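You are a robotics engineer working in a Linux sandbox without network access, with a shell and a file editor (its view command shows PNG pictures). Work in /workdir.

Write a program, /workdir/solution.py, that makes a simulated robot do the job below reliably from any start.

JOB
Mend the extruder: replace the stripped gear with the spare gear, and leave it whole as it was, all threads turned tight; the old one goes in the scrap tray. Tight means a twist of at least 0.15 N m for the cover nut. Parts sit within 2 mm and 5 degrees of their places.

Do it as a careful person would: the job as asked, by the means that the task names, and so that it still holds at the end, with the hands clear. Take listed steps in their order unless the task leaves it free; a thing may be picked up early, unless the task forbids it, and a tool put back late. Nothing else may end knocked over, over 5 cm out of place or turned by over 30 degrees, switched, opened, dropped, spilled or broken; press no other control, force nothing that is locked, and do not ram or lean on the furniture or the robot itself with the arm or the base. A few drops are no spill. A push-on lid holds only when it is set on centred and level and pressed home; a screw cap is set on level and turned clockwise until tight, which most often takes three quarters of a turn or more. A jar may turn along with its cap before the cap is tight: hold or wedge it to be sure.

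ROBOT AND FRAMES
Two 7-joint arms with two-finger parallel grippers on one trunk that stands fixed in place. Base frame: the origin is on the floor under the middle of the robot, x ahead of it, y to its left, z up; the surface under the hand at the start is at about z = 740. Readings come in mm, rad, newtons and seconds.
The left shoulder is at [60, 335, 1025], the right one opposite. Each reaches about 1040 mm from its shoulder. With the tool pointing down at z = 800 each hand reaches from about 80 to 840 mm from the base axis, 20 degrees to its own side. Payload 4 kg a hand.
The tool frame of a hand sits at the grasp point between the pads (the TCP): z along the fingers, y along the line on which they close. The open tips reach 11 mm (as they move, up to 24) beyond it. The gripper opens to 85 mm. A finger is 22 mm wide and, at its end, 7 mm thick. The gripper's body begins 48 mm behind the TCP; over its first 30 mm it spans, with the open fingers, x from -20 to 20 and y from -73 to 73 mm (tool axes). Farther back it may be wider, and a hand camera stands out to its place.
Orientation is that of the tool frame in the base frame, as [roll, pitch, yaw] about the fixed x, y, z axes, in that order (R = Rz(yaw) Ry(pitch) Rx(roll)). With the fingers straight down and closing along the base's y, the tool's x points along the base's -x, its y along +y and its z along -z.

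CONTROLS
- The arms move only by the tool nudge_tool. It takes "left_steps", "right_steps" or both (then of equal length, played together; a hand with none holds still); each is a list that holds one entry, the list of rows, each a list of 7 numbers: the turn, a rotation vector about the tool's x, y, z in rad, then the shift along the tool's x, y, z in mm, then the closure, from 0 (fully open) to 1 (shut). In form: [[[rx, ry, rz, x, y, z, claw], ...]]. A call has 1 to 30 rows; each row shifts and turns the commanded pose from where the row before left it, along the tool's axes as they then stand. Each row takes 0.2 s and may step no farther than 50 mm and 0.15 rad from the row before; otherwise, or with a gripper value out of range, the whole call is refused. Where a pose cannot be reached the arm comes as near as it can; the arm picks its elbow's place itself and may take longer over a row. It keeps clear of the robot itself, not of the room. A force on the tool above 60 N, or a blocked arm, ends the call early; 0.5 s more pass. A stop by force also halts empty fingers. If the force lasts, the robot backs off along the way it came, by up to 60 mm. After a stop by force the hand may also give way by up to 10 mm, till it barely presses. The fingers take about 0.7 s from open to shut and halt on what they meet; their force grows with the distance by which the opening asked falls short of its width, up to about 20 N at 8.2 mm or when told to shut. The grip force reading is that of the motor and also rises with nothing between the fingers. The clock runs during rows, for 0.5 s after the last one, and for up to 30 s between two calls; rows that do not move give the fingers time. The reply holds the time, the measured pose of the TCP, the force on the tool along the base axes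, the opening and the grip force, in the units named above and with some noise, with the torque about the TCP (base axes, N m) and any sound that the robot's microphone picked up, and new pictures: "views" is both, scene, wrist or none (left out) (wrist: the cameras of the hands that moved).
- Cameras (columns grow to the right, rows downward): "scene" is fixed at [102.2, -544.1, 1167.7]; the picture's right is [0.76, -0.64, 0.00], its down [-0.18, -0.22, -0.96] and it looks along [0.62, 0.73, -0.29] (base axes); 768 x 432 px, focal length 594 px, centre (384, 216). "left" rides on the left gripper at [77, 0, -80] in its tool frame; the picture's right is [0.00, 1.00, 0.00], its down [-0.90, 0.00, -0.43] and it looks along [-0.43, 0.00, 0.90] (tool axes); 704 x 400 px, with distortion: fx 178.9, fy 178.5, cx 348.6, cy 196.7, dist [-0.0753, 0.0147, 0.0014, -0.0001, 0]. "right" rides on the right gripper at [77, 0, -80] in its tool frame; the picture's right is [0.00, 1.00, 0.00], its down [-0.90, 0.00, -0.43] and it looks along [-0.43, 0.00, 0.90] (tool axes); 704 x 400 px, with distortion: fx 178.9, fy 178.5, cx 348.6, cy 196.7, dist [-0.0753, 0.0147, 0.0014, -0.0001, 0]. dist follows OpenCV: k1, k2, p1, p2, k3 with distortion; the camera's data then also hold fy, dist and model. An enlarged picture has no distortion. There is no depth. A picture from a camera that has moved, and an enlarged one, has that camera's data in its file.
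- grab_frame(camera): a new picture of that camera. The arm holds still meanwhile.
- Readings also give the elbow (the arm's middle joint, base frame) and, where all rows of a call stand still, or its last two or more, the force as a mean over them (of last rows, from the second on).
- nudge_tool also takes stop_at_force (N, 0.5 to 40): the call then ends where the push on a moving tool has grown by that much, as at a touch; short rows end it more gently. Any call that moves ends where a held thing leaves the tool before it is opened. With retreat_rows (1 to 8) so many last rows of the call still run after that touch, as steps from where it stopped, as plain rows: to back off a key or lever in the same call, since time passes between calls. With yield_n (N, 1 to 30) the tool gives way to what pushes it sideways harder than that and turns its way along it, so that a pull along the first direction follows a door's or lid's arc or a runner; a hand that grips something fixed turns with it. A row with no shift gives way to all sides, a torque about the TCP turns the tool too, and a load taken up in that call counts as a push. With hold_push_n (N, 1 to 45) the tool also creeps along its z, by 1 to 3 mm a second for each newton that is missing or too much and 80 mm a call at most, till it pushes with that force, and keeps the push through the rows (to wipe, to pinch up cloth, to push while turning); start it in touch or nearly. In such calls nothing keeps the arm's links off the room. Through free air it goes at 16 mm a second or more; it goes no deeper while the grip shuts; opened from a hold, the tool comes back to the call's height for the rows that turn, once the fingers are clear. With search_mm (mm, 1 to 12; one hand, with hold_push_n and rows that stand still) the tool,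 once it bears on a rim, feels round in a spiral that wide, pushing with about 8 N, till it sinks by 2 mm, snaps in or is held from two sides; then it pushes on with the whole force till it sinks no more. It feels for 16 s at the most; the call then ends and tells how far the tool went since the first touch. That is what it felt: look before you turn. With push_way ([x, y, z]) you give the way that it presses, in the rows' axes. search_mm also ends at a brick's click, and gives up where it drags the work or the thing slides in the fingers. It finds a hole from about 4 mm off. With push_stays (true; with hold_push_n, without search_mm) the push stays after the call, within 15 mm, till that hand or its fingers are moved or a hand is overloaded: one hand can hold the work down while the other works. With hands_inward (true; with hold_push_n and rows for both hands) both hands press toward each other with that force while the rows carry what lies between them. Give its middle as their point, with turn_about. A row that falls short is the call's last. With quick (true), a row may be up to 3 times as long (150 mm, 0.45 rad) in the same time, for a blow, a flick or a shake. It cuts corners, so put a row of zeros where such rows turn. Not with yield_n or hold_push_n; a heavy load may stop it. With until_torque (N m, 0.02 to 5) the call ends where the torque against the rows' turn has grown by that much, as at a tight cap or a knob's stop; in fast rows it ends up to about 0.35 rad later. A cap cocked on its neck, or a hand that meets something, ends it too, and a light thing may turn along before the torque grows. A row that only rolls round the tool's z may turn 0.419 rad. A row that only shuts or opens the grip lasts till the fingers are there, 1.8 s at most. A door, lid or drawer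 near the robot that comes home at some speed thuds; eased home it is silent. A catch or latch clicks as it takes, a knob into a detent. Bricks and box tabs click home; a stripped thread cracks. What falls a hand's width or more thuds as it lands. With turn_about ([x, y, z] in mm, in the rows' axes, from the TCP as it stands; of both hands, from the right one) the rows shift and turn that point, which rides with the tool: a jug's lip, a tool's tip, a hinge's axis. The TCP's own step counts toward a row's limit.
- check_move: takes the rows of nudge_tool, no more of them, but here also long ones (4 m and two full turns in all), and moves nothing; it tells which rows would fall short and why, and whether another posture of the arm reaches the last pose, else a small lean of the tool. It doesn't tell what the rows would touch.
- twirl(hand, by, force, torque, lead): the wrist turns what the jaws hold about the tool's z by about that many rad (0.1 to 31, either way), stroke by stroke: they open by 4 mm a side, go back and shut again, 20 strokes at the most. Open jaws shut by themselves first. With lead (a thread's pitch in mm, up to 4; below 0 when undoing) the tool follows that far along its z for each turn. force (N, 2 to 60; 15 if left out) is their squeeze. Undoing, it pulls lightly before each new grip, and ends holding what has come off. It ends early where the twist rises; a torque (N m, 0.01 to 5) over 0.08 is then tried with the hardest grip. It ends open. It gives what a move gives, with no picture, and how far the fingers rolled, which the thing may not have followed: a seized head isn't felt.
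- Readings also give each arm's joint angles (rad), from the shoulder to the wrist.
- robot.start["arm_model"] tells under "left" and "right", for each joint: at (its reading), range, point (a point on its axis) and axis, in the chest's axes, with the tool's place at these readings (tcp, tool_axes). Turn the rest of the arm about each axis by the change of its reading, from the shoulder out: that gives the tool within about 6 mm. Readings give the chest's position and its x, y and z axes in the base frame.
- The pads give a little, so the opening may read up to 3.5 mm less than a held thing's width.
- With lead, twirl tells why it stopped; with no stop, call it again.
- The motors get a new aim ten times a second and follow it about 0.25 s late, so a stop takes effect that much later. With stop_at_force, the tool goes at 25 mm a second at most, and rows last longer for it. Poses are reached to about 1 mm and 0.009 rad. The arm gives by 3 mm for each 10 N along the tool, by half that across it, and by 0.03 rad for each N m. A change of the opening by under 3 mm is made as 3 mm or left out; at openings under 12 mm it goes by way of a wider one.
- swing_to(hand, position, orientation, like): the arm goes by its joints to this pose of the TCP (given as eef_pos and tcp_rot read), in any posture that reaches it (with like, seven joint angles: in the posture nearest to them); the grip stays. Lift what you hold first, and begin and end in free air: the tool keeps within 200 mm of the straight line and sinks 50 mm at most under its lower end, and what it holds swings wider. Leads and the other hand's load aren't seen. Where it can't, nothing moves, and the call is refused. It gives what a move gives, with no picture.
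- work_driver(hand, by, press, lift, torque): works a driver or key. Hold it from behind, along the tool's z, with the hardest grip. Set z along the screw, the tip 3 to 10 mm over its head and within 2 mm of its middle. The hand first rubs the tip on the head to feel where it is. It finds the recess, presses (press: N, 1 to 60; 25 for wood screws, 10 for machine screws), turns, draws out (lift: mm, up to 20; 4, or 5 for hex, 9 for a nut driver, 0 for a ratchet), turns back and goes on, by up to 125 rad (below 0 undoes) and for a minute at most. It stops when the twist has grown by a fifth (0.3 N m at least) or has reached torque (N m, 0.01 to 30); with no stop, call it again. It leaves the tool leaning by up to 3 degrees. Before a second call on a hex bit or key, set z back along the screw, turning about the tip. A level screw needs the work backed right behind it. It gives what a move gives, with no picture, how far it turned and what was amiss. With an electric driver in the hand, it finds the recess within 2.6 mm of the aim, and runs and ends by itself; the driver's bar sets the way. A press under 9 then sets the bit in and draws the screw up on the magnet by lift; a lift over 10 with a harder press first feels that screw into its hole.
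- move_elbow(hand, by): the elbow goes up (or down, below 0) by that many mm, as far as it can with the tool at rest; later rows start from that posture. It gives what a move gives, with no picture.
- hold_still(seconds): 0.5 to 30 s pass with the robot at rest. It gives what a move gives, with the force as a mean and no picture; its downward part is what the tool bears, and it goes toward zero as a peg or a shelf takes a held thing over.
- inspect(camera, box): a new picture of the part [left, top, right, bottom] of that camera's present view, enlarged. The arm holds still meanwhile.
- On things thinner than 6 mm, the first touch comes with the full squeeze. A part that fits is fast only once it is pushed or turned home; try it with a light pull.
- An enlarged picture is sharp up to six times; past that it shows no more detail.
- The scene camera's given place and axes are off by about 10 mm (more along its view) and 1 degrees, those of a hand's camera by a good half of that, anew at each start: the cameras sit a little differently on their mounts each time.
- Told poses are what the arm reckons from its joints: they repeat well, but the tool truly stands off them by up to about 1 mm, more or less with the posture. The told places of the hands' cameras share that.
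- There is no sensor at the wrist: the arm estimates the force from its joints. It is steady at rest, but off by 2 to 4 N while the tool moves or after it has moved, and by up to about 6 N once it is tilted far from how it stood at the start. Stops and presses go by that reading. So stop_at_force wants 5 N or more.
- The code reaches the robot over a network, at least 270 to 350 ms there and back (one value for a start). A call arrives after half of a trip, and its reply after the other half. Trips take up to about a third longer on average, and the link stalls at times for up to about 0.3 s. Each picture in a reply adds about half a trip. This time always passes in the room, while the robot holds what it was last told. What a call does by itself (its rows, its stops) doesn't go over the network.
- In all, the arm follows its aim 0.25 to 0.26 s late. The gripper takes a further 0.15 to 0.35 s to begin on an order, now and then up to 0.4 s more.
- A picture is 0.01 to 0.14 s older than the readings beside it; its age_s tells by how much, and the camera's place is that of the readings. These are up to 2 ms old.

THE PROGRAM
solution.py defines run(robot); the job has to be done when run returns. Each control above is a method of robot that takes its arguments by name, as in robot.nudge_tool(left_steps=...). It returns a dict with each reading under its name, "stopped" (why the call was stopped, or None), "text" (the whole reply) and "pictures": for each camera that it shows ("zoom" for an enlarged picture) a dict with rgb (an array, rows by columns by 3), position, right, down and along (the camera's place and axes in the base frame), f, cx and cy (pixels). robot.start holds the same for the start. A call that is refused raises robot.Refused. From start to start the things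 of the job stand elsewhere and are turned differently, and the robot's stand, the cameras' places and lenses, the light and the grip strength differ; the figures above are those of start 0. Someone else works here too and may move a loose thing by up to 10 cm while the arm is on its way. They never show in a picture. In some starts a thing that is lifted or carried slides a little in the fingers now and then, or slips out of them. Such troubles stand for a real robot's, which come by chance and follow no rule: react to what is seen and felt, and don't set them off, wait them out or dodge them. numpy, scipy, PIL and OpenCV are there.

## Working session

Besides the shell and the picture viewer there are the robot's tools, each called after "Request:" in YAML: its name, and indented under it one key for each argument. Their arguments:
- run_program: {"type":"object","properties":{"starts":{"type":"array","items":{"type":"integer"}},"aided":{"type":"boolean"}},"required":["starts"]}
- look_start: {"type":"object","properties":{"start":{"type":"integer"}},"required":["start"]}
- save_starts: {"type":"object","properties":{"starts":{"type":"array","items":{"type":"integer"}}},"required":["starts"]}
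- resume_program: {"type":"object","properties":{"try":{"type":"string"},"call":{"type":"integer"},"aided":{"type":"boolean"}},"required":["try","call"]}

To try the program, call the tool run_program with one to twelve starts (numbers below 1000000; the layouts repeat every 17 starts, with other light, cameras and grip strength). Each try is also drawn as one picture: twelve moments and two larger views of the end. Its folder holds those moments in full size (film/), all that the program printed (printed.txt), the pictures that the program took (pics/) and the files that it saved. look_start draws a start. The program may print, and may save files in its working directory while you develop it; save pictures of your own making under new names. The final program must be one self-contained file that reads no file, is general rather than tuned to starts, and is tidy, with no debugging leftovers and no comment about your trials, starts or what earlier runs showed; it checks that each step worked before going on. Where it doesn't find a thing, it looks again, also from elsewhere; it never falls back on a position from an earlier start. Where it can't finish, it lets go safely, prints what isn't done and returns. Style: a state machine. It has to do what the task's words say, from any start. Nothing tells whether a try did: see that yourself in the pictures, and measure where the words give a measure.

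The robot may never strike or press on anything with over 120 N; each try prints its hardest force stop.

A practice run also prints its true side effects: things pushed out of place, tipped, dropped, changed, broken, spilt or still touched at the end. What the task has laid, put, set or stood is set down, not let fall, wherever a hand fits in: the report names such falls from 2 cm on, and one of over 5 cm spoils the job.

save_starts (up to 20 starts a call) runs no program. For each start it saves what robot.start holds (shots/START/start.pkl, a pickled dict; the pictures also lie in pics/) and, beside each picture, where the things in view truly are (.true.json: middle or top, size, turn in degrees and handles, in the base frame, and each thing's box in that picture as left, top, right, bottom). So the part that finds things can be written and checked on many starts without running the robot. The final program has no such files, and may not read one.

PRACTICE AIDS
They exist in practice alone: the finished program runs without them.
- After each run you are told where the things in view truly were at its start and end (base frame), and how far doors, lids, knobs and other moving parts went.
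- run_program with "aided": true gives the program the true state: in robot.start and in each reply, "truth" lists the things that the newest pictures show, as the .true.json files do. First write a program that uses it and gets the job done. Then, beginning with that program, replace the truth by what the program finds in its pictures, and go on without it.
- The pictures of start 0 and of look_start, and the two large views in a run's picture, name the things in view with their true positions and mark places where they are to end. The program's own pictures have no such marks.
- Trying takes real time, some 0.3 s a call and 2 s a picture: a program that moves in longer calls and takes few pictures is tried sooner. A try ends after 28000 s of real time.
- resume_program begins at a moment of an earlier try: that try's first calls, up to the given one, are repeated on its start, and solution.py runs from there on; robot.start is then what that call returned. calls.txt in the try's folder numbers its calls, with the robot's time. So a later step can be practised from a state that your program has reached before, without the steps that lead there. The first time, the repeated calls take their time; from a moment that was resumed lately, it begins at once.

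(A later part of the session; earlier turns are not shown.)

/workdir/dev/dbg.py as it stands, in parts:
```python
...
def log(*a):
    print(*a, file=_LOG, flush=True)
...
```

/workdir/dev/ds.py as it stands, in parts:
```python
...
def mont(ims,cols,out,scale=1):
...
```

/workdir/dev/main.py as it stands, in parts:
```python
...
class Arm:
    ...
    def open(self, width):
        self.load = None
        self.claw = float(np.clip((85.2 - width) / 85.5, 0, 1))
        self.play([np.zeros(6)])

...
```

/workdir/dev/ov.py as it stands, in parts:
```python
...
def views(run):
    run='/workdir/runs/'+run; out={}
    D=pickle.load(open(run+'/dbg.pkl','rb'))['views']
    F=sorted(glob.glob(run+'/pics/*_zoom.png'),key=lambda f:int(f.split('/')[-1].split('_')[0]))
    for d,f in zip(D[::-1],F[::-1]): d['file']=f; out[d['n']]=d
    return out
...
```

Request:
run_program:
  starts: [0,2,3,5,6,7,9,10,11,13,14,15]
  aided: true

```text
start 0: the program ran to its end; ended at 439 s after 165 calls; force stops 0; side effects: ex nut1 on the floor; picture: runs/020_start0/film.png
truly, at the start (base frame, mm): spare gear middle [706.0, -97.0, 759.0], turned -147.0 degrees; extruder cover middle [631.0, 23.0, 825.0], turned -90.0 degrees; cover nut middle [631.0, 68.0, 837.0], turned -90.0 degrees; cover nut middle [631.0, -22.0, 837.0], turned -90.0 degrees; stripped gear middle [631.0, 13.0, 808.0], turned -84.0 degrees; scrap tray top [594.0, 160.0, 744.0], turned -10.0 degrees; yellow fuse middle [605.0, -274.0, 756.0], turned -90.0 degrees; blue motor driver middle [657.0, -274.0, 759.0], turned -90.0 degrees; wireless module middle [605.0, -364.0, 754.0], turned -90.0 degrees; gold motor driver middle [657.0, -319.0, 759.0], turned -90.0 degrees; scrap tray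 middle [594.0, 160.0, 749.0], turned 170.0 degrees; blue motor driver middle [657.0, -364.0, 759.0], turned -90.0 degrees
truly, at the end (base frame, mm): spare gear middle [520.0, -63.0, 759.0], turned 127.0 degrees; extruder cover middle [631.0, 24.0, 825.0], turned -90.0 degrees; cover nut middle [631.0, 69.0, 837.0], turned -90.0 degrees; stripped gear middle [631.0, 13.0, 808.0], turned -84.0 degrees; scrap tray top [594.0, 162.0, 744.0], turned -12.0 degrees; yellow fuse middle [605.0, -274.0, 756.0], turned -90.0 degrees; scrap tray middle [594.0, 162.0, 749.0], turned 168.0 degrees; blue motor driver middle [657.0, -274.0, 759.0], turned -90.0 degrees; gold motor driver middle [657.0, -319.0, 759.0], turned -90.0 degrees; wireless module middle [605.0, -364.0, 754.0], turned -90.0 degrees; blue motor driver middle [657.0, -364.0, 759.0], turned -90.0 degrees; extruder leaflet middle [888.0, -8.0, 873.0], turned -87.0 degrees; blue motor driver middle [657.0, -409.0, 759.0], turned -90.0 degrees
cover nut natural 3/13 ([-357.0, 794.0, 11.0], 90)
cover nut setback the cover nut could not be measured
cover setback the cover could not be measured
stripped gear setback no hand can get at the stripped gear
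spare gear forced 0.71 ([520.0, -63.0, 759.0], 0)
clock 438.8 calls 165 pics 40 cpu 8

start 2: the program ran to its end; ended at 758 s after 241 calls; force stops 0; side effects: ex worn was dropped, not set down; picture: runs/020_start2/film.png
truly, at the start (base frame, mm): spare gear middle [706.0, -243.0, 759.0], turned 172.0 degrees; extruder cover middle [631.0, -126.0, 825.0], turned -90.0 degrees; cover nut middle [631.0, -81.0, 837.0], turned -90.0 degrees; cover nut middle [631.0, -171.0, 837.0], turned -90.0 degrees; stripped gear middle [631.0, -136.0, 808.0], turned -84.0 degrees; scrap tray top [631.0, 89.0, 744.0], turned 90.0 degrees; red fuse middle [605.0, -469.0, 756.0], turned -90.0 degrees; blue motor driver middle [657.0, -424.0, 759.0], turned -90.0 degrees; gold motor driver middle [657.0, -469.0, 759.0], turned -90.0 degrees; wireless module middle [605.0, -514.0, 754.0], turned -90.0 degrees; blue motor driver middle [657.0, -514.0, 759.0], turned -90.0 degrees; scrap tray middle [631.0, 89.0, 749.0], turned -90.0 degrees; blue motor driver middle [657.0, -559.0, 759.0], turned -90.0 degrees
truly, at the end (base frame, mm): spare gear middle [680.0, -216.0, 759.0], turned 150.0 degrees; extruder cover middle [531.0, -127.0, 745.0], turned -89.0 degrees; cover nut middle [516.0, -23.0, 747.0], turned 89.0 degrees; cover nut middle [527.0, -235.0, 747.0], turned 75.0 degrees; stripped gear middle [589.0, -179.0, 757.0], turned -162.0 degrees; scrap tray top [631.0, 89.0, 744.0], turned 90.0 degrees; extruder leaflet middle [894.0, -135.0, 873.0], turned -93.0 degrees; blue motor driver middle [657.0, -424.0, 759.0], turned -90.0 degrees; yellow fuse middle [605.0, -424.0, 756.0], turned -90.0 degrees; gold motor driver middle [657.0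, -469.0, 759.0], turned -90.0 degrees; red fuse middle [605.0, -469.0, 756.0], turned -90.0 degrees; blue motor driver middle [657.0, -514.0, 759.0], turned -90.0 degrees; wireless module middle [605.0, -514.0, 754.0], turned -90.0 degrees; scrap tray middle [631.0, 89.0, 749.0], turned -90.0 degrees; blue motor driver middle [657.0, -559.0, 759.0], turned -90.0 degrees
cover nut forced 1.18 ([527.0, -235.0, 747.0], 180)
cover nut forced 1.44 ([516.0, -23.0, 747.0], 180)
cover natural 5/12 ([531.0, -127.0, 745.0], 0)
stripped gear natural 6/16 ([589.0, -179.0, 757.0], 125)
spare gear natural 5/17 ([685.0, -219.0, 759.0], 23)
clock 757.5 calls 241 pics 53 cpu 11

start 3: the program ran to its end; ended at 700 s after 203 calls; force stops 0; side effects: none; picture: runs/020_start3/film.png
truly, at the start (base frame, mm): spare gear middle [665.0, 32.0, 759.0], turned -109.0 degrees; extruder cover middle [681.0, -76.0, 825.0], turned -90.0 degrees; cover nut middle [681.0, -31.0, 837.0], turned -90.0 degrees; cover nut middle [681.0, -121.0, 837.0], turned -90.0 degrees; stripped gear middle [681.0, -86.0, 808.0], turned -84.0 degrees; scrap tray top [681.0, 139.0, 744.0], turned 90.0 degrees; scrap tray middle [681.0, 139.0, 749.0], turned -90.0 degrees; yellow fuse middle [655.0, -374.0, 756.0], turned -90.0 degrees
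truly, at the end (base frame, mm): spare gear middle [477.0, 65.0, 755.0], turned -137.0 degrees; extruder cover middle [681.0, -76.0, 825.0], turned -90.0 degrees; cover nut middle [539.0, -15.0, 747.0], turned 98.0 degrees; cover nut middle [636.0, -161.0, 747.0], turned -54.0 degrees; stripped gear middle [681.0, -86.0, 808.0], turned -84.0 degrees; scrap tray top [681.0, 139.0, 744.0], turned 90.0 degrees; scrap tray middle [681.0, 139.0, 749.0], turned -90.0 degrees; yellow fuse middle [655.0, -374.0, 756.0], turned -90.0 degrees; red fuse middle [655.0, -419.0, 756.0], turned -90.0 degrees; wireless module middle [655.0, -464.0, 754.0], turned -90.0 degrees; blue motor driver middle [707.0, -374.0, 759.0], turned -90.0 degrees; gold motor driver middle [707.0, -419.0, 759.0], turned -90.0 degrees; blue motor driver middle [707.0, -464.0, 759.0], turned -90.0 degrees
cover nut natural 5/11 ([636.0, -161.0, 747.0], 0)
cover nut forced 1.19 ([539.0, -15.0, 747.0], 180)
cover natural 1/12 ([681.0, -76.0, 825.0], 0)
stripped gear setback no hand can get at the stripped gear
spare gear forced 1.00 ([477.0, 65.0, 755.0], 137)
clock 699.8 calls 203 pics 46 cpu 10

start 5: the program ran to its end; ended at 732 s after 237 calls; force stops 0; side effects: none; picture: runs/020_start5/film.png
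truly, at the start (base frame, mm): spare gear middle [707.0, -247.0, 759.0], turned -8.0 degrees; extruder cover middle [631.0, -76.0, 825.0], turned -90.0 degrees; cover nut middle [631.0, -31.0, 837.0], turned -90.0 degrees; cover nut middle [631.0, -121.0, 837.0], turned -90.0 degrees; stripped gear middle [631.0, -86.0, 808.0], turned -84.0 degrees; scrap tray top [631.0, 139.0, 744.0], turned 90.0 degrees; scrap tray middle [631.0, 139.0, 749.0], turned -90.0 degrees; yellow fuse middle [605.0, -374.0, 756.0], turned -90.0 degrees; red fuse middle [605.0, -419.0, 756.0], turned -90.0 degrees; blue motor driver middle [657.0, -374.0, 759.0], turned -90.0 degrees
truly, at the end (base frame, mm): spare gear middle [714.0, -235.0, 759.0], turned -7.0 degrees; extruder cover middle [512.0, -98.0, 745.0], turned -90.0 degrees; cover nut middle [506.0, 15.0, 747.0], turned 88.0 degrees; cover nut middle [513.0, -143.0, 757.0], turned -33.0 degrees; stripped gear middle [520.0, -271.0, 755.0], turned 146.0 degrees; scrap tray top [631.0, 139.0, 744.0], turned 90.0 degrees; blue motor driver middle [657.0, -374.0, 759.0], turned -90.0 degrees; yellow fuse middle [605.0, -374.0, 756.0], turned -90.0 degrees; gold motor driver middle [657.0, -419.0, 759.0], turned -90.0 degrees; red fuse middle [605.0, -419.0, 756.0], turned -90.0 degrees; blue motor driver middle [657.0, -464.0, 759.0], turned -90.0 degrees; wireless module middle [605.0, -464.0, 754.0], turned -90.0 degrees; extruder leaflet middle [885.0, -5.0, 873.0], turned -87.0 degrees; blue motor driver middle [657.0, -509.0, 759.0], turned -90.0 degrees; scrap tray middle [631.0, 139.0, 749.0], turned -90.0 degrees
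cover nut natural 0/13 ([631.0, -121.0, 842.0], 0)
cover nut forced 1.39 ([506.0, 15.0, 747.0], 180)
cover natural 6/11 ([512.0, -98.0, 745.0], 0)
stripped gear forced 0.76 ([520.0, -271.0, 755.0], 134)
spare gear natural 3/17 ([711.0, -239.0, 759.0], 23)
clock 731.8 calls 237 pics 53 cpu 10

start 6: the program ran to its end; ended at 774 s after 260 calls; force stops 0; side effects: none; picture: runs/020_start6/film.png
truly, at the start (base frame, mm): spare gear middle [623.0, -120.0, 759.0], turned 135.0 degrees; extruder cover middle [631.0, -26.0, 825.0], turned -90.0 degrees; cover nut middle [631.0, 19.0, 837.0], turned -90.0 degrees; cover nut middle [631.0, -71.0, 837.0], turned -90.0 degrees; stripped gear middle [631.0, -36.0, 808.0], turned -84.0 degrees; scrap tray top [658.0, 100.0, 744.0], turned 162.0 degrees; scrap tray middle [658.0, 100.0, 749.0], turned -18.0 degrees; yellow fuse middle [605.0, -324.0, 756.0], turned -90.0 degrees; red fuse middle [605.0, -369.0, 756.0], turned -90.0 degrees; blue motor driver middle [657.0, -324.0, 759.0], turned -90.0 degrees; gold motor driver middle [657.0, -369.0, 759.0], turned -90.0 degrees; wireless module middle [605.0, -414.0, 754.0], turned -90.0 degrees
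truly, at the end (base frame, mm): spare gear middle [632.0, -135.0, 759.0], turned 138.0 degrees; extruder cover middle [502.0, 132.0, 745.0], turned -89.0 degrees; cover nut middle [494.0, 32.0, 747.0], turned 91.0 degrees; cover nut middle [514.0, -82.0, 751.0], turned 168.0 degrees; stripped gear middle [392.0, -150.0, 755.0], turned 161.0 degrees; scrap tray top [658.0, 100.0, 744.0], turned 162.0 degrees; blue motor driver middle [657.0, -324.0, 759.0], turned -90.0 degrees; yellow fuse middle [605.0, -324.0, 756.0], turned -90.0 degrees; extruder leaflet middle [842.0, 12.0, 873.0], turned -88.0 degrees; gold motor driver middle [657.0, -369.0, 759.0], turned -90.0 degrees; red fuse middle [605.0, -369.0, 756.0], turned -90.0 degrees; scrap tray middle [658.0, 100.0, 749.0], turned -18.0 degrees; blue motor driver middle [657.0, -414.0, 759.0], turned -90.0 degrees; wireless module middle [605.0, -414.0, 754.0], turned -90.0 degrees; blue motor driver middle [657.0, -459.0, 759.0], turned -90.0 degrees
cover nut forced 1.21 ([514.0, -82.0, 751.0], 69)
cover nut forced 1.39 ([494.0, 32.0, 747.0], 180)
cover natural 8/13 ([502.0, 132.0, 745.0], 0)
stripped gear forced 0.80 ([392.0, -150.0, 755.0], 137)
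spare gear natural 0/9 ([629.0, -130.0, 759.0], 23)
clock 773.2 calls 260 pics 58 cpu 12

start 7: the program ran to its end; ended at 711 s after 207 calls; force stops 0; side effects: none; picture: runs/020_start7/film.png
truly, at the start (base frame, mm): spare gear middle [399.0, 96.0, 759.0], turned -85.0 degrees; extruder cover middle [581.0, 74.0, 825.0], turned -90.0 degrees; cover nut middle [581.0, 119.0, 837.0], turned -90.0 degrees; cover nut middle [581.0, 29.0, 837.0], turned -90.0 degrees; stripped gear middle [581.0, 64.0, 808.0], turned -84.0 degrees; scrap tray top [581.0, 289.0, 744.0], turned 90.0 degrees; scrap tray middle [581.0, 289.0, 749.0], turned -90.0 degrees; yellow fuse middle [555.0, -224.0, 756.0], turned -90.0 degrees; blue motor driver middle [607.0, -224.0, 759.0], turned -90.0 degrees; red fuse middle [555.0, -269.0, 756.0], turned -90.0 degrees; gold motor driver middle [607.0, -269.0, 759.0], turned -90.0 degrees; wireless module middle [555.0, -314.0, 754.0], turned -90.0 degrees; blue motor driver middle [607.0, -314.0, 759.0], turned -90.0 degrees; extruder leaflet middle [815.0, 203.0, 873.0], turned -94.0 degrees; blue motor driver middle [607.0, -359.0, 759.0], turned -90.0 degrees
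truly, at the end (base frame, mm): spare gear middle [400.0, 93.0, 759.0], turned -105.0 degrees; extruder cover middle [581.0, 74.0, 825.0], turned -90.0 degrees; cover nut middle [492.0, 155.0, 747.0], turned 174.0 degrees; cover nut middle [530.0, -14.0, 747.0], turned -52.0 degrees; stripped gear middle [581.0, 64.0, 808.0], turned -84.0 degrees; scrap tray top [581.0, 289.0, 744.0], turned 90.0 degrees; scrap tray middle [581.0, 289.0, 749.0], turned -90.0 degrees; red fuse middle [555.0, -269.0, 756.0], turned -90.0 degrees; wireless module middle [555.0, -314.0, 754.0], turned -90.0 degrees; yellow fuse middle [555.0, -224.0, 756.0], turned -90.0 degrees; blue motor driver middle [607.0, -314.0, 759.0], turned -90.0 degrees; gold motor driver middle [607.0, -269.0, 759.0], turned -90.0 degrees; blue motor driver middle [607.0, -359.0, 759.0], turned -90.0 degrees; blue motor driver middle [607.0, -224.0, 759.0], turned -90.0 degrees; extruder leaflet middle [815.0, 203.0, 873.0], turned -94.0 degrees
cover nut natural 7/14 ([530.0, -14.0, 747.0], 0)
cover nut forced 1.10 ([492.0, 155.0, 747.0], 0)
cover natural 1/13 ([581.0, 74.0, 825.0], 0)
stripped gear setback no hand can get at the stripped gear
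spare gear natural 2/9 ([405.0, 88.0, 759.0], 23)
clock 710.1 calls 207 pics 51 cpu 11

start 9: the program ran to its end; ended at 797 s after 274 calls; force stops 0; side effects: none; picture: runs/020_start9/film.png
truly, at the start (base frame, mm): spare gear middle [687.0, -120.0, 759.0], turned -24.0 degrees; extruder cover middle [631.0, -26.0, 825.0], turned -90.0 degrees; cover nut middle [631.0, 19.0, 837.0], turned -90.0 degrees; cover nut middle [631.0, -71.0, 837.0], turned -90.0 degrees; stripped gear middle [631.0, -36.0, 808.0], turned -84.0 degrees; scrap tray top [631.0, 189.0, 744.0], turned 90.0 degrees; scrap tray middle [631.0, 189.0, 749.0], turned -90.0 degrees; blue motor driver middle [657.0, -324.0, 759.0], turned -90.0 degrees
truly, at the end (base frame, mm): spare gear middle [675.0, -109.0, 759.0], turned -23.0 degrees; extruder cover middle [631.0, -26.0, 825.0], turned -90.0 degrees; cover nut middle [594.0, 52.0, 747.0], turned -129.0 degrees; cover nut middle [491.0, -176.0, 747.0], turned 145.0 degrees; stripped gear middle [631.0, -36.0, 808.0], turned -84.0 degrees; scrap tray top [631.0, 189.0, 744.0], turned 90.0 degrees; scrap tray middle [631.0, 189.0, 749.0], turned -90.0 degrees; wireless module middle [605.0, -414.0, 754.0], turned -90.0 degrees; blue motor driver middle [657.0, -324.0, 759.0], turned -90.0 degrees; gold motor driver middle [657.0, -369.0, 759.0], turned -90.0 degrees; blue motor driver middle [657.0, -414.0, 759.0], turned -90.0 degrees; blue motor driver middle [657.0, -459.0, 759.0], turned -90.0 degrees
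cover nut forced 1.41 ([491.0, -176.0, 747.0], 180)
cover nut natural 7/13 ([594.0, 52.0, 747.0], 180)
cover setback the cover left the fingers
stripped gear setback no hand can get at the stripped gear
spare gear setback the spare gear is nowhere to be seen
clock 796.2 calls 274 pics 86 cpu 25

start 10: the program ran to its end; ended at 659 s after 193 calls; force stops 0; side effects: none; picture: runs/020_start10/film.png
truly, at the start (base frame, mm): spare gear middle [524.0, 112.0, 759.0], turned 4.0 degrees; extruder cover middle [681.0, 23.0, 825.0], turned -90.0 degrees; cover nut middle [681.0, 68.0, 837.0], turned -90.0 degrees; cover nut middle [681.0, -22.0, 837.0], turned -90.0 degrees; stripped gear middle [681.0, 13.0, 808.0], turned -84.0 degrees; scrap tray top [634.0, 153.0, 744.0], turned 18.0 degrees; scrap tray middle [634.0, 153.0, 749.0], turned -162.0 degrees; yellow fuse middle [655.0, -274.0, 756.0], turned -90.0 degrees; red fuse middle [655.0, -319.0, 756.0], turned -90.0 degrees; blue motor driver middle [707.0, -274.0, 759.0], turned -90.0 degrees
truly, at the end (base frame, mm): spare gear middle [468.0, -34.0, 759.0], turned 106.0 degrees; extruder cover middle [681.0, 24.0, 825.0], turned -90.0 degrees; cover nut middle [681.0, 69.0, 842.0], turned 84.0 degrees; cover nut middle [633.0, -63.0, 747.0], turned -52.0 degrees; stripped gear middle [681.0, 13.0, 808.0], turned -84.0 degrees; scrap tray top [634.0, 153.0, 744.0], turned 18.0 degrees; scrap tray middle [634.0, 153.0, 749.0], turned -162.0 degrees; yellow fuse middle [655.0, -274.0, 756.0], turned -90.0 degrees; blue motor driver middle [707.0, -274.0, 759.0], turned -90.0 degrees; red fuse middle [655.0, -319.0, 756.0], turned -90.0 degrees; wireless module middle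 [655.0, -364.0, 754.0], turned -90.0 degrees; gold motor driver middle [707.0, -319.0, 759.0], turned -90.0 degrees; blue motor driver middle [707.0, -364.0, 759.0], turned -90.0 degrees; blue motor driver middle [707.0, -409.0, 759.0], turned -90.0 degrees
cover nut natural 5/11 ([633.0, -63.0, 747.0], 0)
cover nut natural 0/10 ([681.0, 69.0, 842.0], 0)
cover setback the cover could not be measured
stripped gear setback no hand can get at the stripped gear
spare gear forced 0.82 ([472.0, -31.0, 759.0], 23)
clock 658.4 calls 193 pics 49 cpu 12

start 11: the program ran to its end; ended at 665 s after 189 calls; force stops 0; side effects: none; picture: runs/020_start11/film.png
truly, at the start (base frame, mm): spare gear middle [505.0, 56.0, 759.0], turned -10.0 degrees; extruder cover middle [631.0, 24.0, 825.0], turned -90.0 degrees; cover nut middle [631.0, 69.0, 837.0], turned -90.0 degrees; cover nut middle [631.0, -21.0, 837.0], turned -90.0 degrees; stripped gear middle [631.0, 14.0, 808.0], turned -84.0 degrees; scrap tray top [631.0, 239.0, 744.0], turned 90.0 degrees; yellow fuse middle [605.0, -274.0, 756.0], turned -90.0 degrees; red fuse middle [605.0, -319.0, 756.0], turned -90.0 degrees; blue motor driver middle [657.0, -274.0, 759.0], turned -90.0 degrees; scrap tray middle [631.0, 239.0, 749.0], turned -90.0 degrees; gold motor driver middle [657.0, -319.0, 759.0], turned -90.0 degrees; wireless module middle [605.0, -364.0, 754.0], turned -90.0 degrees
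truly, at the end (base frame, mm): spare gear middle [498.0, 63.0, 759.0], turned -16.0 degrees; extruder cover middle [632.0, 23.0, 825.0], turned -90.0 degrees; cover nut middle [583.0, 28.0, 749.0], turned 98.0 degrees; cover nut middle [631.0, -21.0, 842.0], turned -31.0 degrees; stripped gear middle [631.0, 14.0, 808.0], turned -84.0 degrees; scrap tray top [631.0, 239.0, 744.0], turned 90.0 degrees; scrap tray middle [631.0, 239.0, 749.0], turned -90.0 degrees; wireless module middle [605.0, -364.0, 754.0], turned -90.0 degrees; gold motor driver middle [657.0, -319.0, 759.0], turned -90.0 degrees; blue motor driver middle [657.0, -274.0, 759.0], turned -90.0 degrees; blue motor driver middle [657.0, -364.0, 759.0], turned -90.0 degrees; extruder leaflet middle [896.0, 66.0, 873.0], turned -86.0 degrees; blue motor driver middle [657.0, -409.0, 759.0], turned -90.0 degrees
cover nut natural 1/13 ([631.0, -21.0, 842.0], 0)
cover nut forced 0.91 ([583.0, 28.0, 749.0], 25)
cover setback the cover could not be measured
stripped gear setback no hand can get at the stripped gear
spare gear natural 3/9 ([501.0, 59.0, 759.0], 23)
clock 664.7 calls 189 pics 48 cpu 12

start 13: the program ran to its end; ended at 837 s after 289 calls; force stops 0; side effects: none; picture: runs/020_start13/film.png
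truly, at the start (base frame, mm): spare gear middle [492.0, -105.0, 759.0], turned -142.0 degrees; extruder cover middle [681.0, -26.0, 825.0], turned -90.0 degrees; cover nut middle [681.0, 19.0, 837.0], turned -90.0 degrees; cover nut middle [681.0, -71.0, 837.0], turned -90.0 degrees; stripped gear middle [681.0, -36.0, 808.0], turned -84.0 degrees; scrap tray top [725.0, 101.0, 744.0], turned -126.0 degrees; yellow fuse middle [655.0, -324.0, 756.0], turned -90.0 degrees
truly, at the end (base frame, mm): spare gear middle [470.0, -84.0, 759.0], turned -139.0 degrees; extruder cover middle [681.0, -26.0, 825.0], turned -90.0 degrees; cover nut middle [557.0, 92.0, 747.0], turned -100.0 degrees; cover nut middle [619.0, -70.0, 747.0], turned 94.0 degrees; stripped gear middle [681.0, -36.0, 808.0], turned -84.0 degrees; scrap tray top [725.0, 101.0, 744.0], turned -126.0 degrees; scrap tray middle [725.0, 101.0, 749.0], turned 54.0 degrees; yellow fuse middle [655.0, -324.0, 756.0], turned -90.0 degrees; red fuse middle [655.0, -369.0, 756.0], turned -90.0 degrees; wireless module middle [655.0, -414.0, 754.0], turned -90.0 degrees; extruder leaflet middle [961.0, -11.0, 873.0], turned -85.0 degrees; blue motor driver middle [707.0, -324.0, 759.0], turned -90.0 degrees; gold motor driver middle [707.0, -369.0, 759.0], turned -90.0 degrees; blue motor driver middle [707.0, -414.0, 759.0], turned -90.0 degrees; blue motor driver middle [707.0, -459.0, 759.0], turned -90.0 degrees
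cover nut forced 0.90 ([619.0, -70.0, 747.0], 180)
cover nut forced 1.40 ([557.0, 92.0, 747.0], 180)
cover natural 3/14 ([681.0, -26.0, 825.0], 0)
stripped gear setback no hand can get at the stripped gear
spare gear setback the spare gear is nowhere to be seen
clock 835.9 calls 289 pics 85 cpu 25

start 14: the program ran to its end; ended at 751 s after 251 calls; force stops 0; side effects: ex worn was dropped, not set down; picture: runs/020_start14/film.png
truly, at the start (base frame, mm): spare gear middle [470.0, -69.0, 759.0], turned 162.0 degrees; extruder cover middle [631.0, 24.0, 825.0], turned -90.0 degrees; cover nut middle [631.0, 69.0, 837.0], turned -90.0 degrees; cover nut middle [631.0, -21.0, 837.0], turned -90.0 degrees; stripped gear middle [631.0, 14.0, 808.0], turned -84.0 degrees; scrap tray top [631.0, 239.0, 744.0], turned 90.0 degrees; scrap tray middle [631.0, 239.0, 749.0], turned -90.0 degrees; yellow fuse middle [605.0, -274.0, 756.0], turned -90.0 degrees; red fuse middle [605.0, -319.0, 756.0], turned -90.0 degrees; blue motor driver middle [657.0, -274.0, 759.0], turned -90.0 degrees; wireless module middle [605.0, -364.0, 754.0], turned -90.0 degrees
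truly, at the end (base frame, mm): spare gear middle [353.0, -80.0, 759.0], turned -108.0 degrees; extruder cover middle [499.0, 147.0, 745.0], turned -89.0 degrees; cover nut middle [591.0, 96.0, 747.0], turned 79.0 degrees; cover nut middle [510.0, 53.0, 750.0], turned -63.0 degrees; stripped gear middle [443.0, 27.0, 758.0], turned -157.0 degrees; scrap tray top [631.0, 239.0, 744.0], turned 90.0 degrees; yellow fuse middle [605.0, -274.0, 756.0], turned -90.0 degrees; red fuse middle [605.0, -319.0, 756.0], turned -90.0 degrees; wireless module middle [605.0, -364.0, 754.0], turned -90.0 degrees; blue motor driver middle [657.0, -274.0, 759.0], turned -90.0 degrees; gold motor driver middle [657.0, -319.0, 759.0], turned -90.0 degrees; blue motor driver middle [657.0, -364.0, 759.0], turned -90.0 degrees; blue motor driver middle [657.0, -409.0, 759.0], turned -90.0 degrees; scrap tray middle [631.0, 239.0, 749.0], turned -90.0 degrees
cover nut forced 0.80 ([510.0, 53.0, 750.0], 45)
cover nut natural 4/10 ([591.0, 96.0, 747.0], 0)
cover natural 8/13 ([499.0, 147.0, 745.0], 0)
stripped gear natural 8/13 ([443.0, 27.0, 758.0], 26)
spare gear forced 0.95 ([349.0, -82.0, 759.0], 23)
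clock 750.7 calls 251 pics 58 cpu 12

start 15: the program ran to its end; ended at 702 s after 203 calls; force stops 0; side effects: none; picture: runs/020_start15/film.png
truly, at the start (base frame, mm): spare gear middle [698.0, -148.0, 759.0], turned -94.0 degrees; extruder cover middle [631.0, -26.0, 825.0], turned -90.0 degrees; cover nut middle [631.0, 19.0, 837.0], turned -90.0 degrees; cover nut middle [631.0, -71.0, 837.0], turned -90.0 degrees; stripped gear middle [631.0, -36.0, 808.0], turned -84.0 degrees; scrap tray top [631.0, 189.0, 744.0], turned 90.0 degrees; scrap tray middle [631.0, 189.0, 749.0], turned -90.0 degrees; yellow fuse middle [605.0, -324.0, 756.0], turned -90.0 degrees; red fuse middle [605.0, -369.0, 756.0], turned -90.0 degrees; blue motor driver middle [657.0, -324.0, 759.0], turned -90.0 degrees
truly, at the end (base frame, mm): spare gear middle [509.0, -195.0, 759.0], turned 176.0 degrees; extruder cover middle [631.0, -26.0, 825.0], turned -90.0 degrees; cover nut middle [556.0, 132.0, 747.0], turned 103.0 degrees; cover nut middle [574.0, -123.0, 747.0], turned -60.0 degrees; stripped gear middle [631.0, -36.0, 808.0], turned -84.0 degrees; scrap tray top [631.0, 189.0, 744.0], turned 90.0 degrees; yellow fuse middle [605.0, -324.0, 756.0], turned -90.0 degrees; blue motor driver middle [657.0, -324.0, 759.0], turned -90.0 degrees; red fuse middle [605.0, -369.0, 756.0], turned -90.0 degrees; gold motor driver middle [657.0, -369.0, 759.0], turned -90.0 degrees; wireless module middle [605.0, -414.0, 754.0], turned -90.0 degrees; blue motor driver middle [657.0, -414.0, 759.0], turned -90.0 degrees; blue motor driver middle [657.0, -459.0, 759.0], turned -90.0 degrees; extruder leaflet middle [874.0, -67.0, 873.0], turned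 -89.0 degrees; scrap tray middle [631.0, 189.0, 749.0], turned -90.0 degrees
cover nut natural 8/13 ([574.0, -123.0, 747.0], 0)
cover nut forced 0.92 ([556.0, 132.0, 747.0], 180)
cover natural 2/11 ([631.0, -26.0, 825.0], 0)
stripped gear setback no hand can get at the stripped gear
spare gear forced 0.91 ([509.0, -195.0, 759.0], 0)
clock 701.6 calls 203 pics 46 cpu 10
```

```bash
cd /workdir; r=runs/020_start9; k=$(grep -n "left the fingers" $r/log.txt | head -1 | cut -d: -f1); sed -n "$((k-10)),$((k+3))p" $r/log.txt | grep -v ">look " | cut -c1-230; grep -h "^DROP " runs/020_*/log.txt | sed -e "s/'name': '[a-z ]*', //" -e "s/'size': [^]]*], //" -e "s/, 'foot.*//" | cut -c1-140 | grep natural
```

```text
137 t606 r take>reach_for>move  [630.3, -26.3, 882.2] y-1.57 F [0.0, -1.2, -0.7] Tz 0.0 w 41.6 0.1  
   139 FIT measure cover q0.74 [630.7 -26.  826.4] y90.0 l0.0 moved [-0.1  0.3 -0.1] err [-0.3 -0.   1.4] tyaw -90.0 ttilt 0.0
   139 FIT measure cover q0.42 [630.7 -25.7 826.1] y-90.0 l0.0 moved [-0.1  0.6 -0.4] err [-0.3  0.3  1.1] tyaw -90.0 ttilt 0.0
140 t609 r take>reach_for>lower>move  [630.8, -26.5, 872.7] y-1.57 F [-0.7, -1.5, -1.2] Tz -0.02 w 41.6 0.0  
141 t610 r take>reach_for>lower>move  [631.3, -25.6, 869.5] y-1.57 F [-0.2, -1.0, -0.4] Tz 0.1 w 41.6 0.2  
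142 t613 r take>reach_for>lower>feel {'stop_at_force': 6} [630.5, -26.2, 848.3] y-1.57 F [-0.3, -0.7, -0.2] Tz 0.04 w 41.6 0.1  
143 t614 r take>reach_for>lower>feel {'stop_at_force': 6} [630.4, -26.2, 846.1] y-1.57 F [0.1, -0.8, -0.3] Tz 0.06 w 41.6 0.1  
144 t616 r take>grasp>shut  [630.6, -26.3, 846.9] y-1.57 F [0.0, -0.9, -0.1] Tz 0.05 w 32.0 28.2  
      TRUTH extruder cover [631.0, -26.0, 825.0] yaw -90.0 tilt 1
147 t620 r take>lift>feel {'stop_at_force': 14} [630.5, -25.9, 863.7] y-1.57 F [0.5, -0.5, -1.1] Tz -0.21 w 21.3 0.0 stopped in row 6 (right hand): the held thing left the tool; the commanded pose is now the measured one 
!!! SETBACK the cover left the fingers
148 t621 r let_go>rise>move  [630.4, -25.8, 884.3] y-1.57 F [0.5, -1.3, -0.4] Tz -0.03 w 0.0 20.9  
!!! SETBACK no hand can get at the stripped gear
149 t623 r take>reach_for>open  [630.4, -25.5, 884.6] y-1.57 F [0.5, -1.2, 0.2] Tz -0.04 w 28.1 0.1  
DROP cover nut natural 3/13 from [544. -90. 741.] {'centre': [-357.0, 794.0, 11.0], 'yaw': 150.0, 'tilt': 90
DROP cover nut natural 5/11 from [598. -91. 740.] {'centre': [633.0, -63.0, 747.0], 'yaw': -52.0, 'tilt': 0
DROP cover nut natural 0/10 from [555.  22. 740.] {'centre': [681.0, 69.0, 842.0], 'yaw': 84.0, 'tilt': 0
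DROP cover nut natural 1/13 from [546. -90. 740.] {'centre': [631.0, -21.0, 842.0], 'yaw': -31.0, 'tilt': 0
DROP spare gear natural 3/9 from [405.  56. 740.] {'centre': [501.0, 59.0, 759.0], 'yaw': -16.0, 'tilt': 23
DROP cover natural 3/14 from [438.  29. 740.] {'centre': [681.0, -26.0, 825.0], 'yaw': -90.0, 'tilt': 0
DROP cover nut natural 4/10 from [536. 136. 740.] {'centre': [591.0, 96.0, 747.0], 'yaw': 79.0, 'tilt': 0
DROP cover natural 8/13 from [453. 185. 740.] {'centre': [499.0, 147.0, 745.0], 'yaw': -89.0, 'tilt': 0
DROP stripped gear natural 8/13 from [409.  28. 740.] {'centre': [443.0, 27.0, 758.0], 'yaw': -157.0, 'tilt': 26
DROP cover nut natural 8/13 from [ 546. -140.  740.] {'centre': [574.0, -123.0, 747.0], 'yaw': -60.0, 'tilt': 0
DROP cover natural 2/11 from [466.  -6. 740.] {'centre': [631.0, -26.0, 825.0], 'yaw': -90.0, 'tilt': 0
DROP cover natural 5/12 from [ 436. -136.  740.] {'centre': [531.0, -127.0, 745.0], 'yaw': -89.0, 'tilt': 0
DROP stripped gear natural 6/16 from [ 424. -212.  740.] {'centre': [589.0, -179.0, 757.0], 'yaw': -162.0, 'tilt': 125
DROP spare gear natural 5/17 from [ 630. -137.  740.] {'centre': [685.0, -219.0, 759.0], 'yaw': 150.0, 'tilt': 23
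DROP cover nut natural 5/11 from [ 596. -191.  739.] {'centre': [636.0, -161.0, 747.0], 'yaw': -54.0, 'tilt': 0
DROP cover natural 1/12 from [ 503. -147.  739.] {'centre': [681.0, -76.0, 825.0], 'yaw': -90.0, 'tilt': 0
DROP cover nut natural 0/13 from [ 546. -188.  741.] {'centre': [631.0, -121.0, 842.0], 'yaw': -33.0, 'tilt': 0
DROP cover natural 6/11 from [ 469. -109.  741.] {'centre': [512.0, -98.0, 745.0], 'yaw': -90.0, 'tilt': 0
DROP spare gear natural 3/17 from [631. -86. 741.] {'centre': [711.0, -239.0, 759.0], 'yaw': -8.0, 'tilt': 23
DROP cover natural 8/13 from [475. 163. 741.] {'centre': [502.0, 132.0, 745.0], 'yaw': -89.0, 'tilt': 0
DROP spare gear natural 0/9 from [630. -36. 741.] {'centre': [629.0, -130.0, 759.0], 'yaw': 138.0, 'tilt': 23
DROP cover nut natural 7/14 from [496. -41. 739.] {'centre': [530.0, -14.0, 747.0], 'yaw': -52.0, 'tilt': 0
DROP cover natural 1/13 from [403. -48. 739.] {'centre': [581.0, 74.0, 825.0], 'yaw': -90.0, 'tilt': 0
DROP spare gear natural 2/9 from [298.  97. 739.] {'centre': [405.0, 88.0, 759.0], 'yaw': -105.0, 'tilt': 23
DROP cover nut natural 7/13 from [536.  77. 740.] {'centre': [594.0, 52.0, 747.0], 'yaw': -129.0, 'tilt': 180
```

```bash
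cd /workdir/dev; cat > drops.py <<'E'
import main as m, numpy as np, pickle, glob, re, ast
from ov import views, view
def load():
    out=[]
    for f in sorted(glob.glob('/workdir/runs/020_*/log.txt')):
        run=f.split('/')[-2]; V=views(run); n=0
        for l in open(f):
            g=re.match(r'\s*(\d+) ',l)
            if g: n=int(g.group(1))
            if l.startswith('DROP '): n0=n
            if l.startswith('DROPPED'):
                t=ast.literal_eval(l[l.index('{'):]); ns=[k for k in sorted(V) if n0<=k<=n+1]
                out.append(dict(run=run,name=l[8:l.index('{')-1],t=t,views=[V[k] for k in ns]))
    return out
if __name__=='__main__':
    for i,d in enumerate(load()): print(i,d['run'][4:],d['name'],d['t']['centre'],d['t']['tilt'],[v['n'] for v in d['views']])
E
python3 drops.py
```

```text
0 start0 cover nut [-481.0, 865.0, 11.0] 90 [77, 79, 84]
1 start0 spare gear [520.0, -63.0, 759.0] 0 [153, 155, 159]
2 start10 cover nut [633.0, -63.0, 747.0] 0 [90, 92, 96]
3 start10 cover nut [681.0, 69.0, 842.0] 0 [127, 129, 132]
4 start10 spare gear [468.0, -34.0, 759.0] 23 [181, 183, 187]
5 start11 cover nut [631.0, -21.0, 842.0] 0 [87, 89, 92]
6 start11 cover nut [583.0, 28.0, 749.0] 25 [127, 129, 133]
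7 start11 spare gear [498.0, 63.0, 759.0] 23 [177, 179, 183]
8 start13 cover nut [619.0, -70.0, 747.0] 180 [101, 103, 107]
9 start13 cover nut [557.0, 92.0, 747.0] 180 [145, 147, 151]
10 start13 cover [681.0, -26.0, 825.0] 0 [180, 182, 185]
11 start14 cover nut [510.0, 53.0, 750.0] 45 [94, 96, 100]
12 start14 cover nut [591.0, 96.0, 747.0] 0 [131, 133, 137]
13 start14 cover [499.0, 147.0, 745.0] 0 [165, 167, 171]
14 start14 stripped gear [443.0, 27.0, 758.0] 26 [199, 201, 205]
15 start14 spare gear [353.0, -80.0, 759.0] 23 [241, 243, 247]
16 start15 cover nut [574.0, -123.0, 747.0] 0 [77, 79, 83]
17 start15 cover nut [556.0, 132.0, 747.0] 180 [119, 121, 125]
18 start15 cover [631.0, -26.0, 825.0] 0 [153, 155, 158]
19 start15 spare gear [509.0, -195.0, 759.0] 0 [191, 193, 197]
20 start2 cover nut [527.0, -235.0, 747.0] 180 [84, 86, 90]
21 start2 cover nut [516.0, -23.0, 747.0] 180 [126, 128, 132]
22 start2 cover [531.0, -127.0, 745.0] 0 [160, 162, 166]
23 start2 stripped gear [589.0, -179.0, 757.0] 125 [194, 196, 200]
24 start2 spare gear [680.0, -216.0, 759.0] 23 [229, 231, 235]
25 start3 cover nut [636.0, -161.0, 747.0] 0 [77, 79, 83]
26 start3 cover nut [539.0, -15.0, 747.0] 180 [119, 121, 125]
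27 start3 cover [681.0, -76.0, 825.0] 0 [153, 155, 158]
28 start3 spare gear [477.0, 65.0, 755.0] 137 [191, 193, 197]
29 start5 cover nut [631.0, -121.0, 842.0] 0 [77, 79, 82]
30 start5 cover nut [506.0, 15.0, 747.0] 180 [115, 117, 121]
31 start5 cover [512.0, -98.0, 745.0] 0 [149, 151, 155]
32 start5 stripped gear [520.0, -271.0, 755.0] 134 [190, 192, 196]
33 start5 spare gear [714.0, -235.0, 759.0] 23 [225, 227, 231]
34 start6 cover nut [514.0, -82.0, 751.0] 69 [94, 96, 100]
35 start6 cover nut [494.0, 32.0, 747.0] 180 [136, 138, 142]
36 start6 cover [502.0, 132.0, 745.0] 0 [170, 172, 176]
37 start6 stripped gear [392.0, -150.0, 755.0] 137 [212, 214, 218]
38 start6 spare gear [631.0, -135.0, 759.0] 23 [248, 250, 254]
39 start7 cover nut [530.0, -14.0, 747.0] 0 [88, 90, 94]
40 start7 cover nut [492.0, 155.0, 747.0] 0 [131, 133, 137]
41 start7 cover [581.0, 74.0, 825.0] 0 [165, 167, 170]
42 start7 spare gear [401.0, 93.0, 759.0] 23 [195, 197, 201]
43 start9 cover nut [491.0, -176.0, 747.0] 180 [84, 86, 90]
44 start9 cover nut [594.0, 52.0, 747.0] 180 [119, 121, 125]
```

```bash
cd /workdir/dev; python3 - <<'E'
from drops import *; import cv2
from ds import mont
D=load(); ims=[]
for i in (6,8,11,34,44,2,25,12,23,28,32,14):
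    d=D[i]
    for v in d['views'][1:3]:
        im=cv2.imread(v['file'])[...,::-1][:,152:552].copy(); cv2.putText(im,'%d t%d'%(i,d['t']['tilt']),(5,25),0,.8,(0,255,0),2); ims.append(im)
mont(ims,6,'m.png',.62)
E
```

```text
(no output)
```

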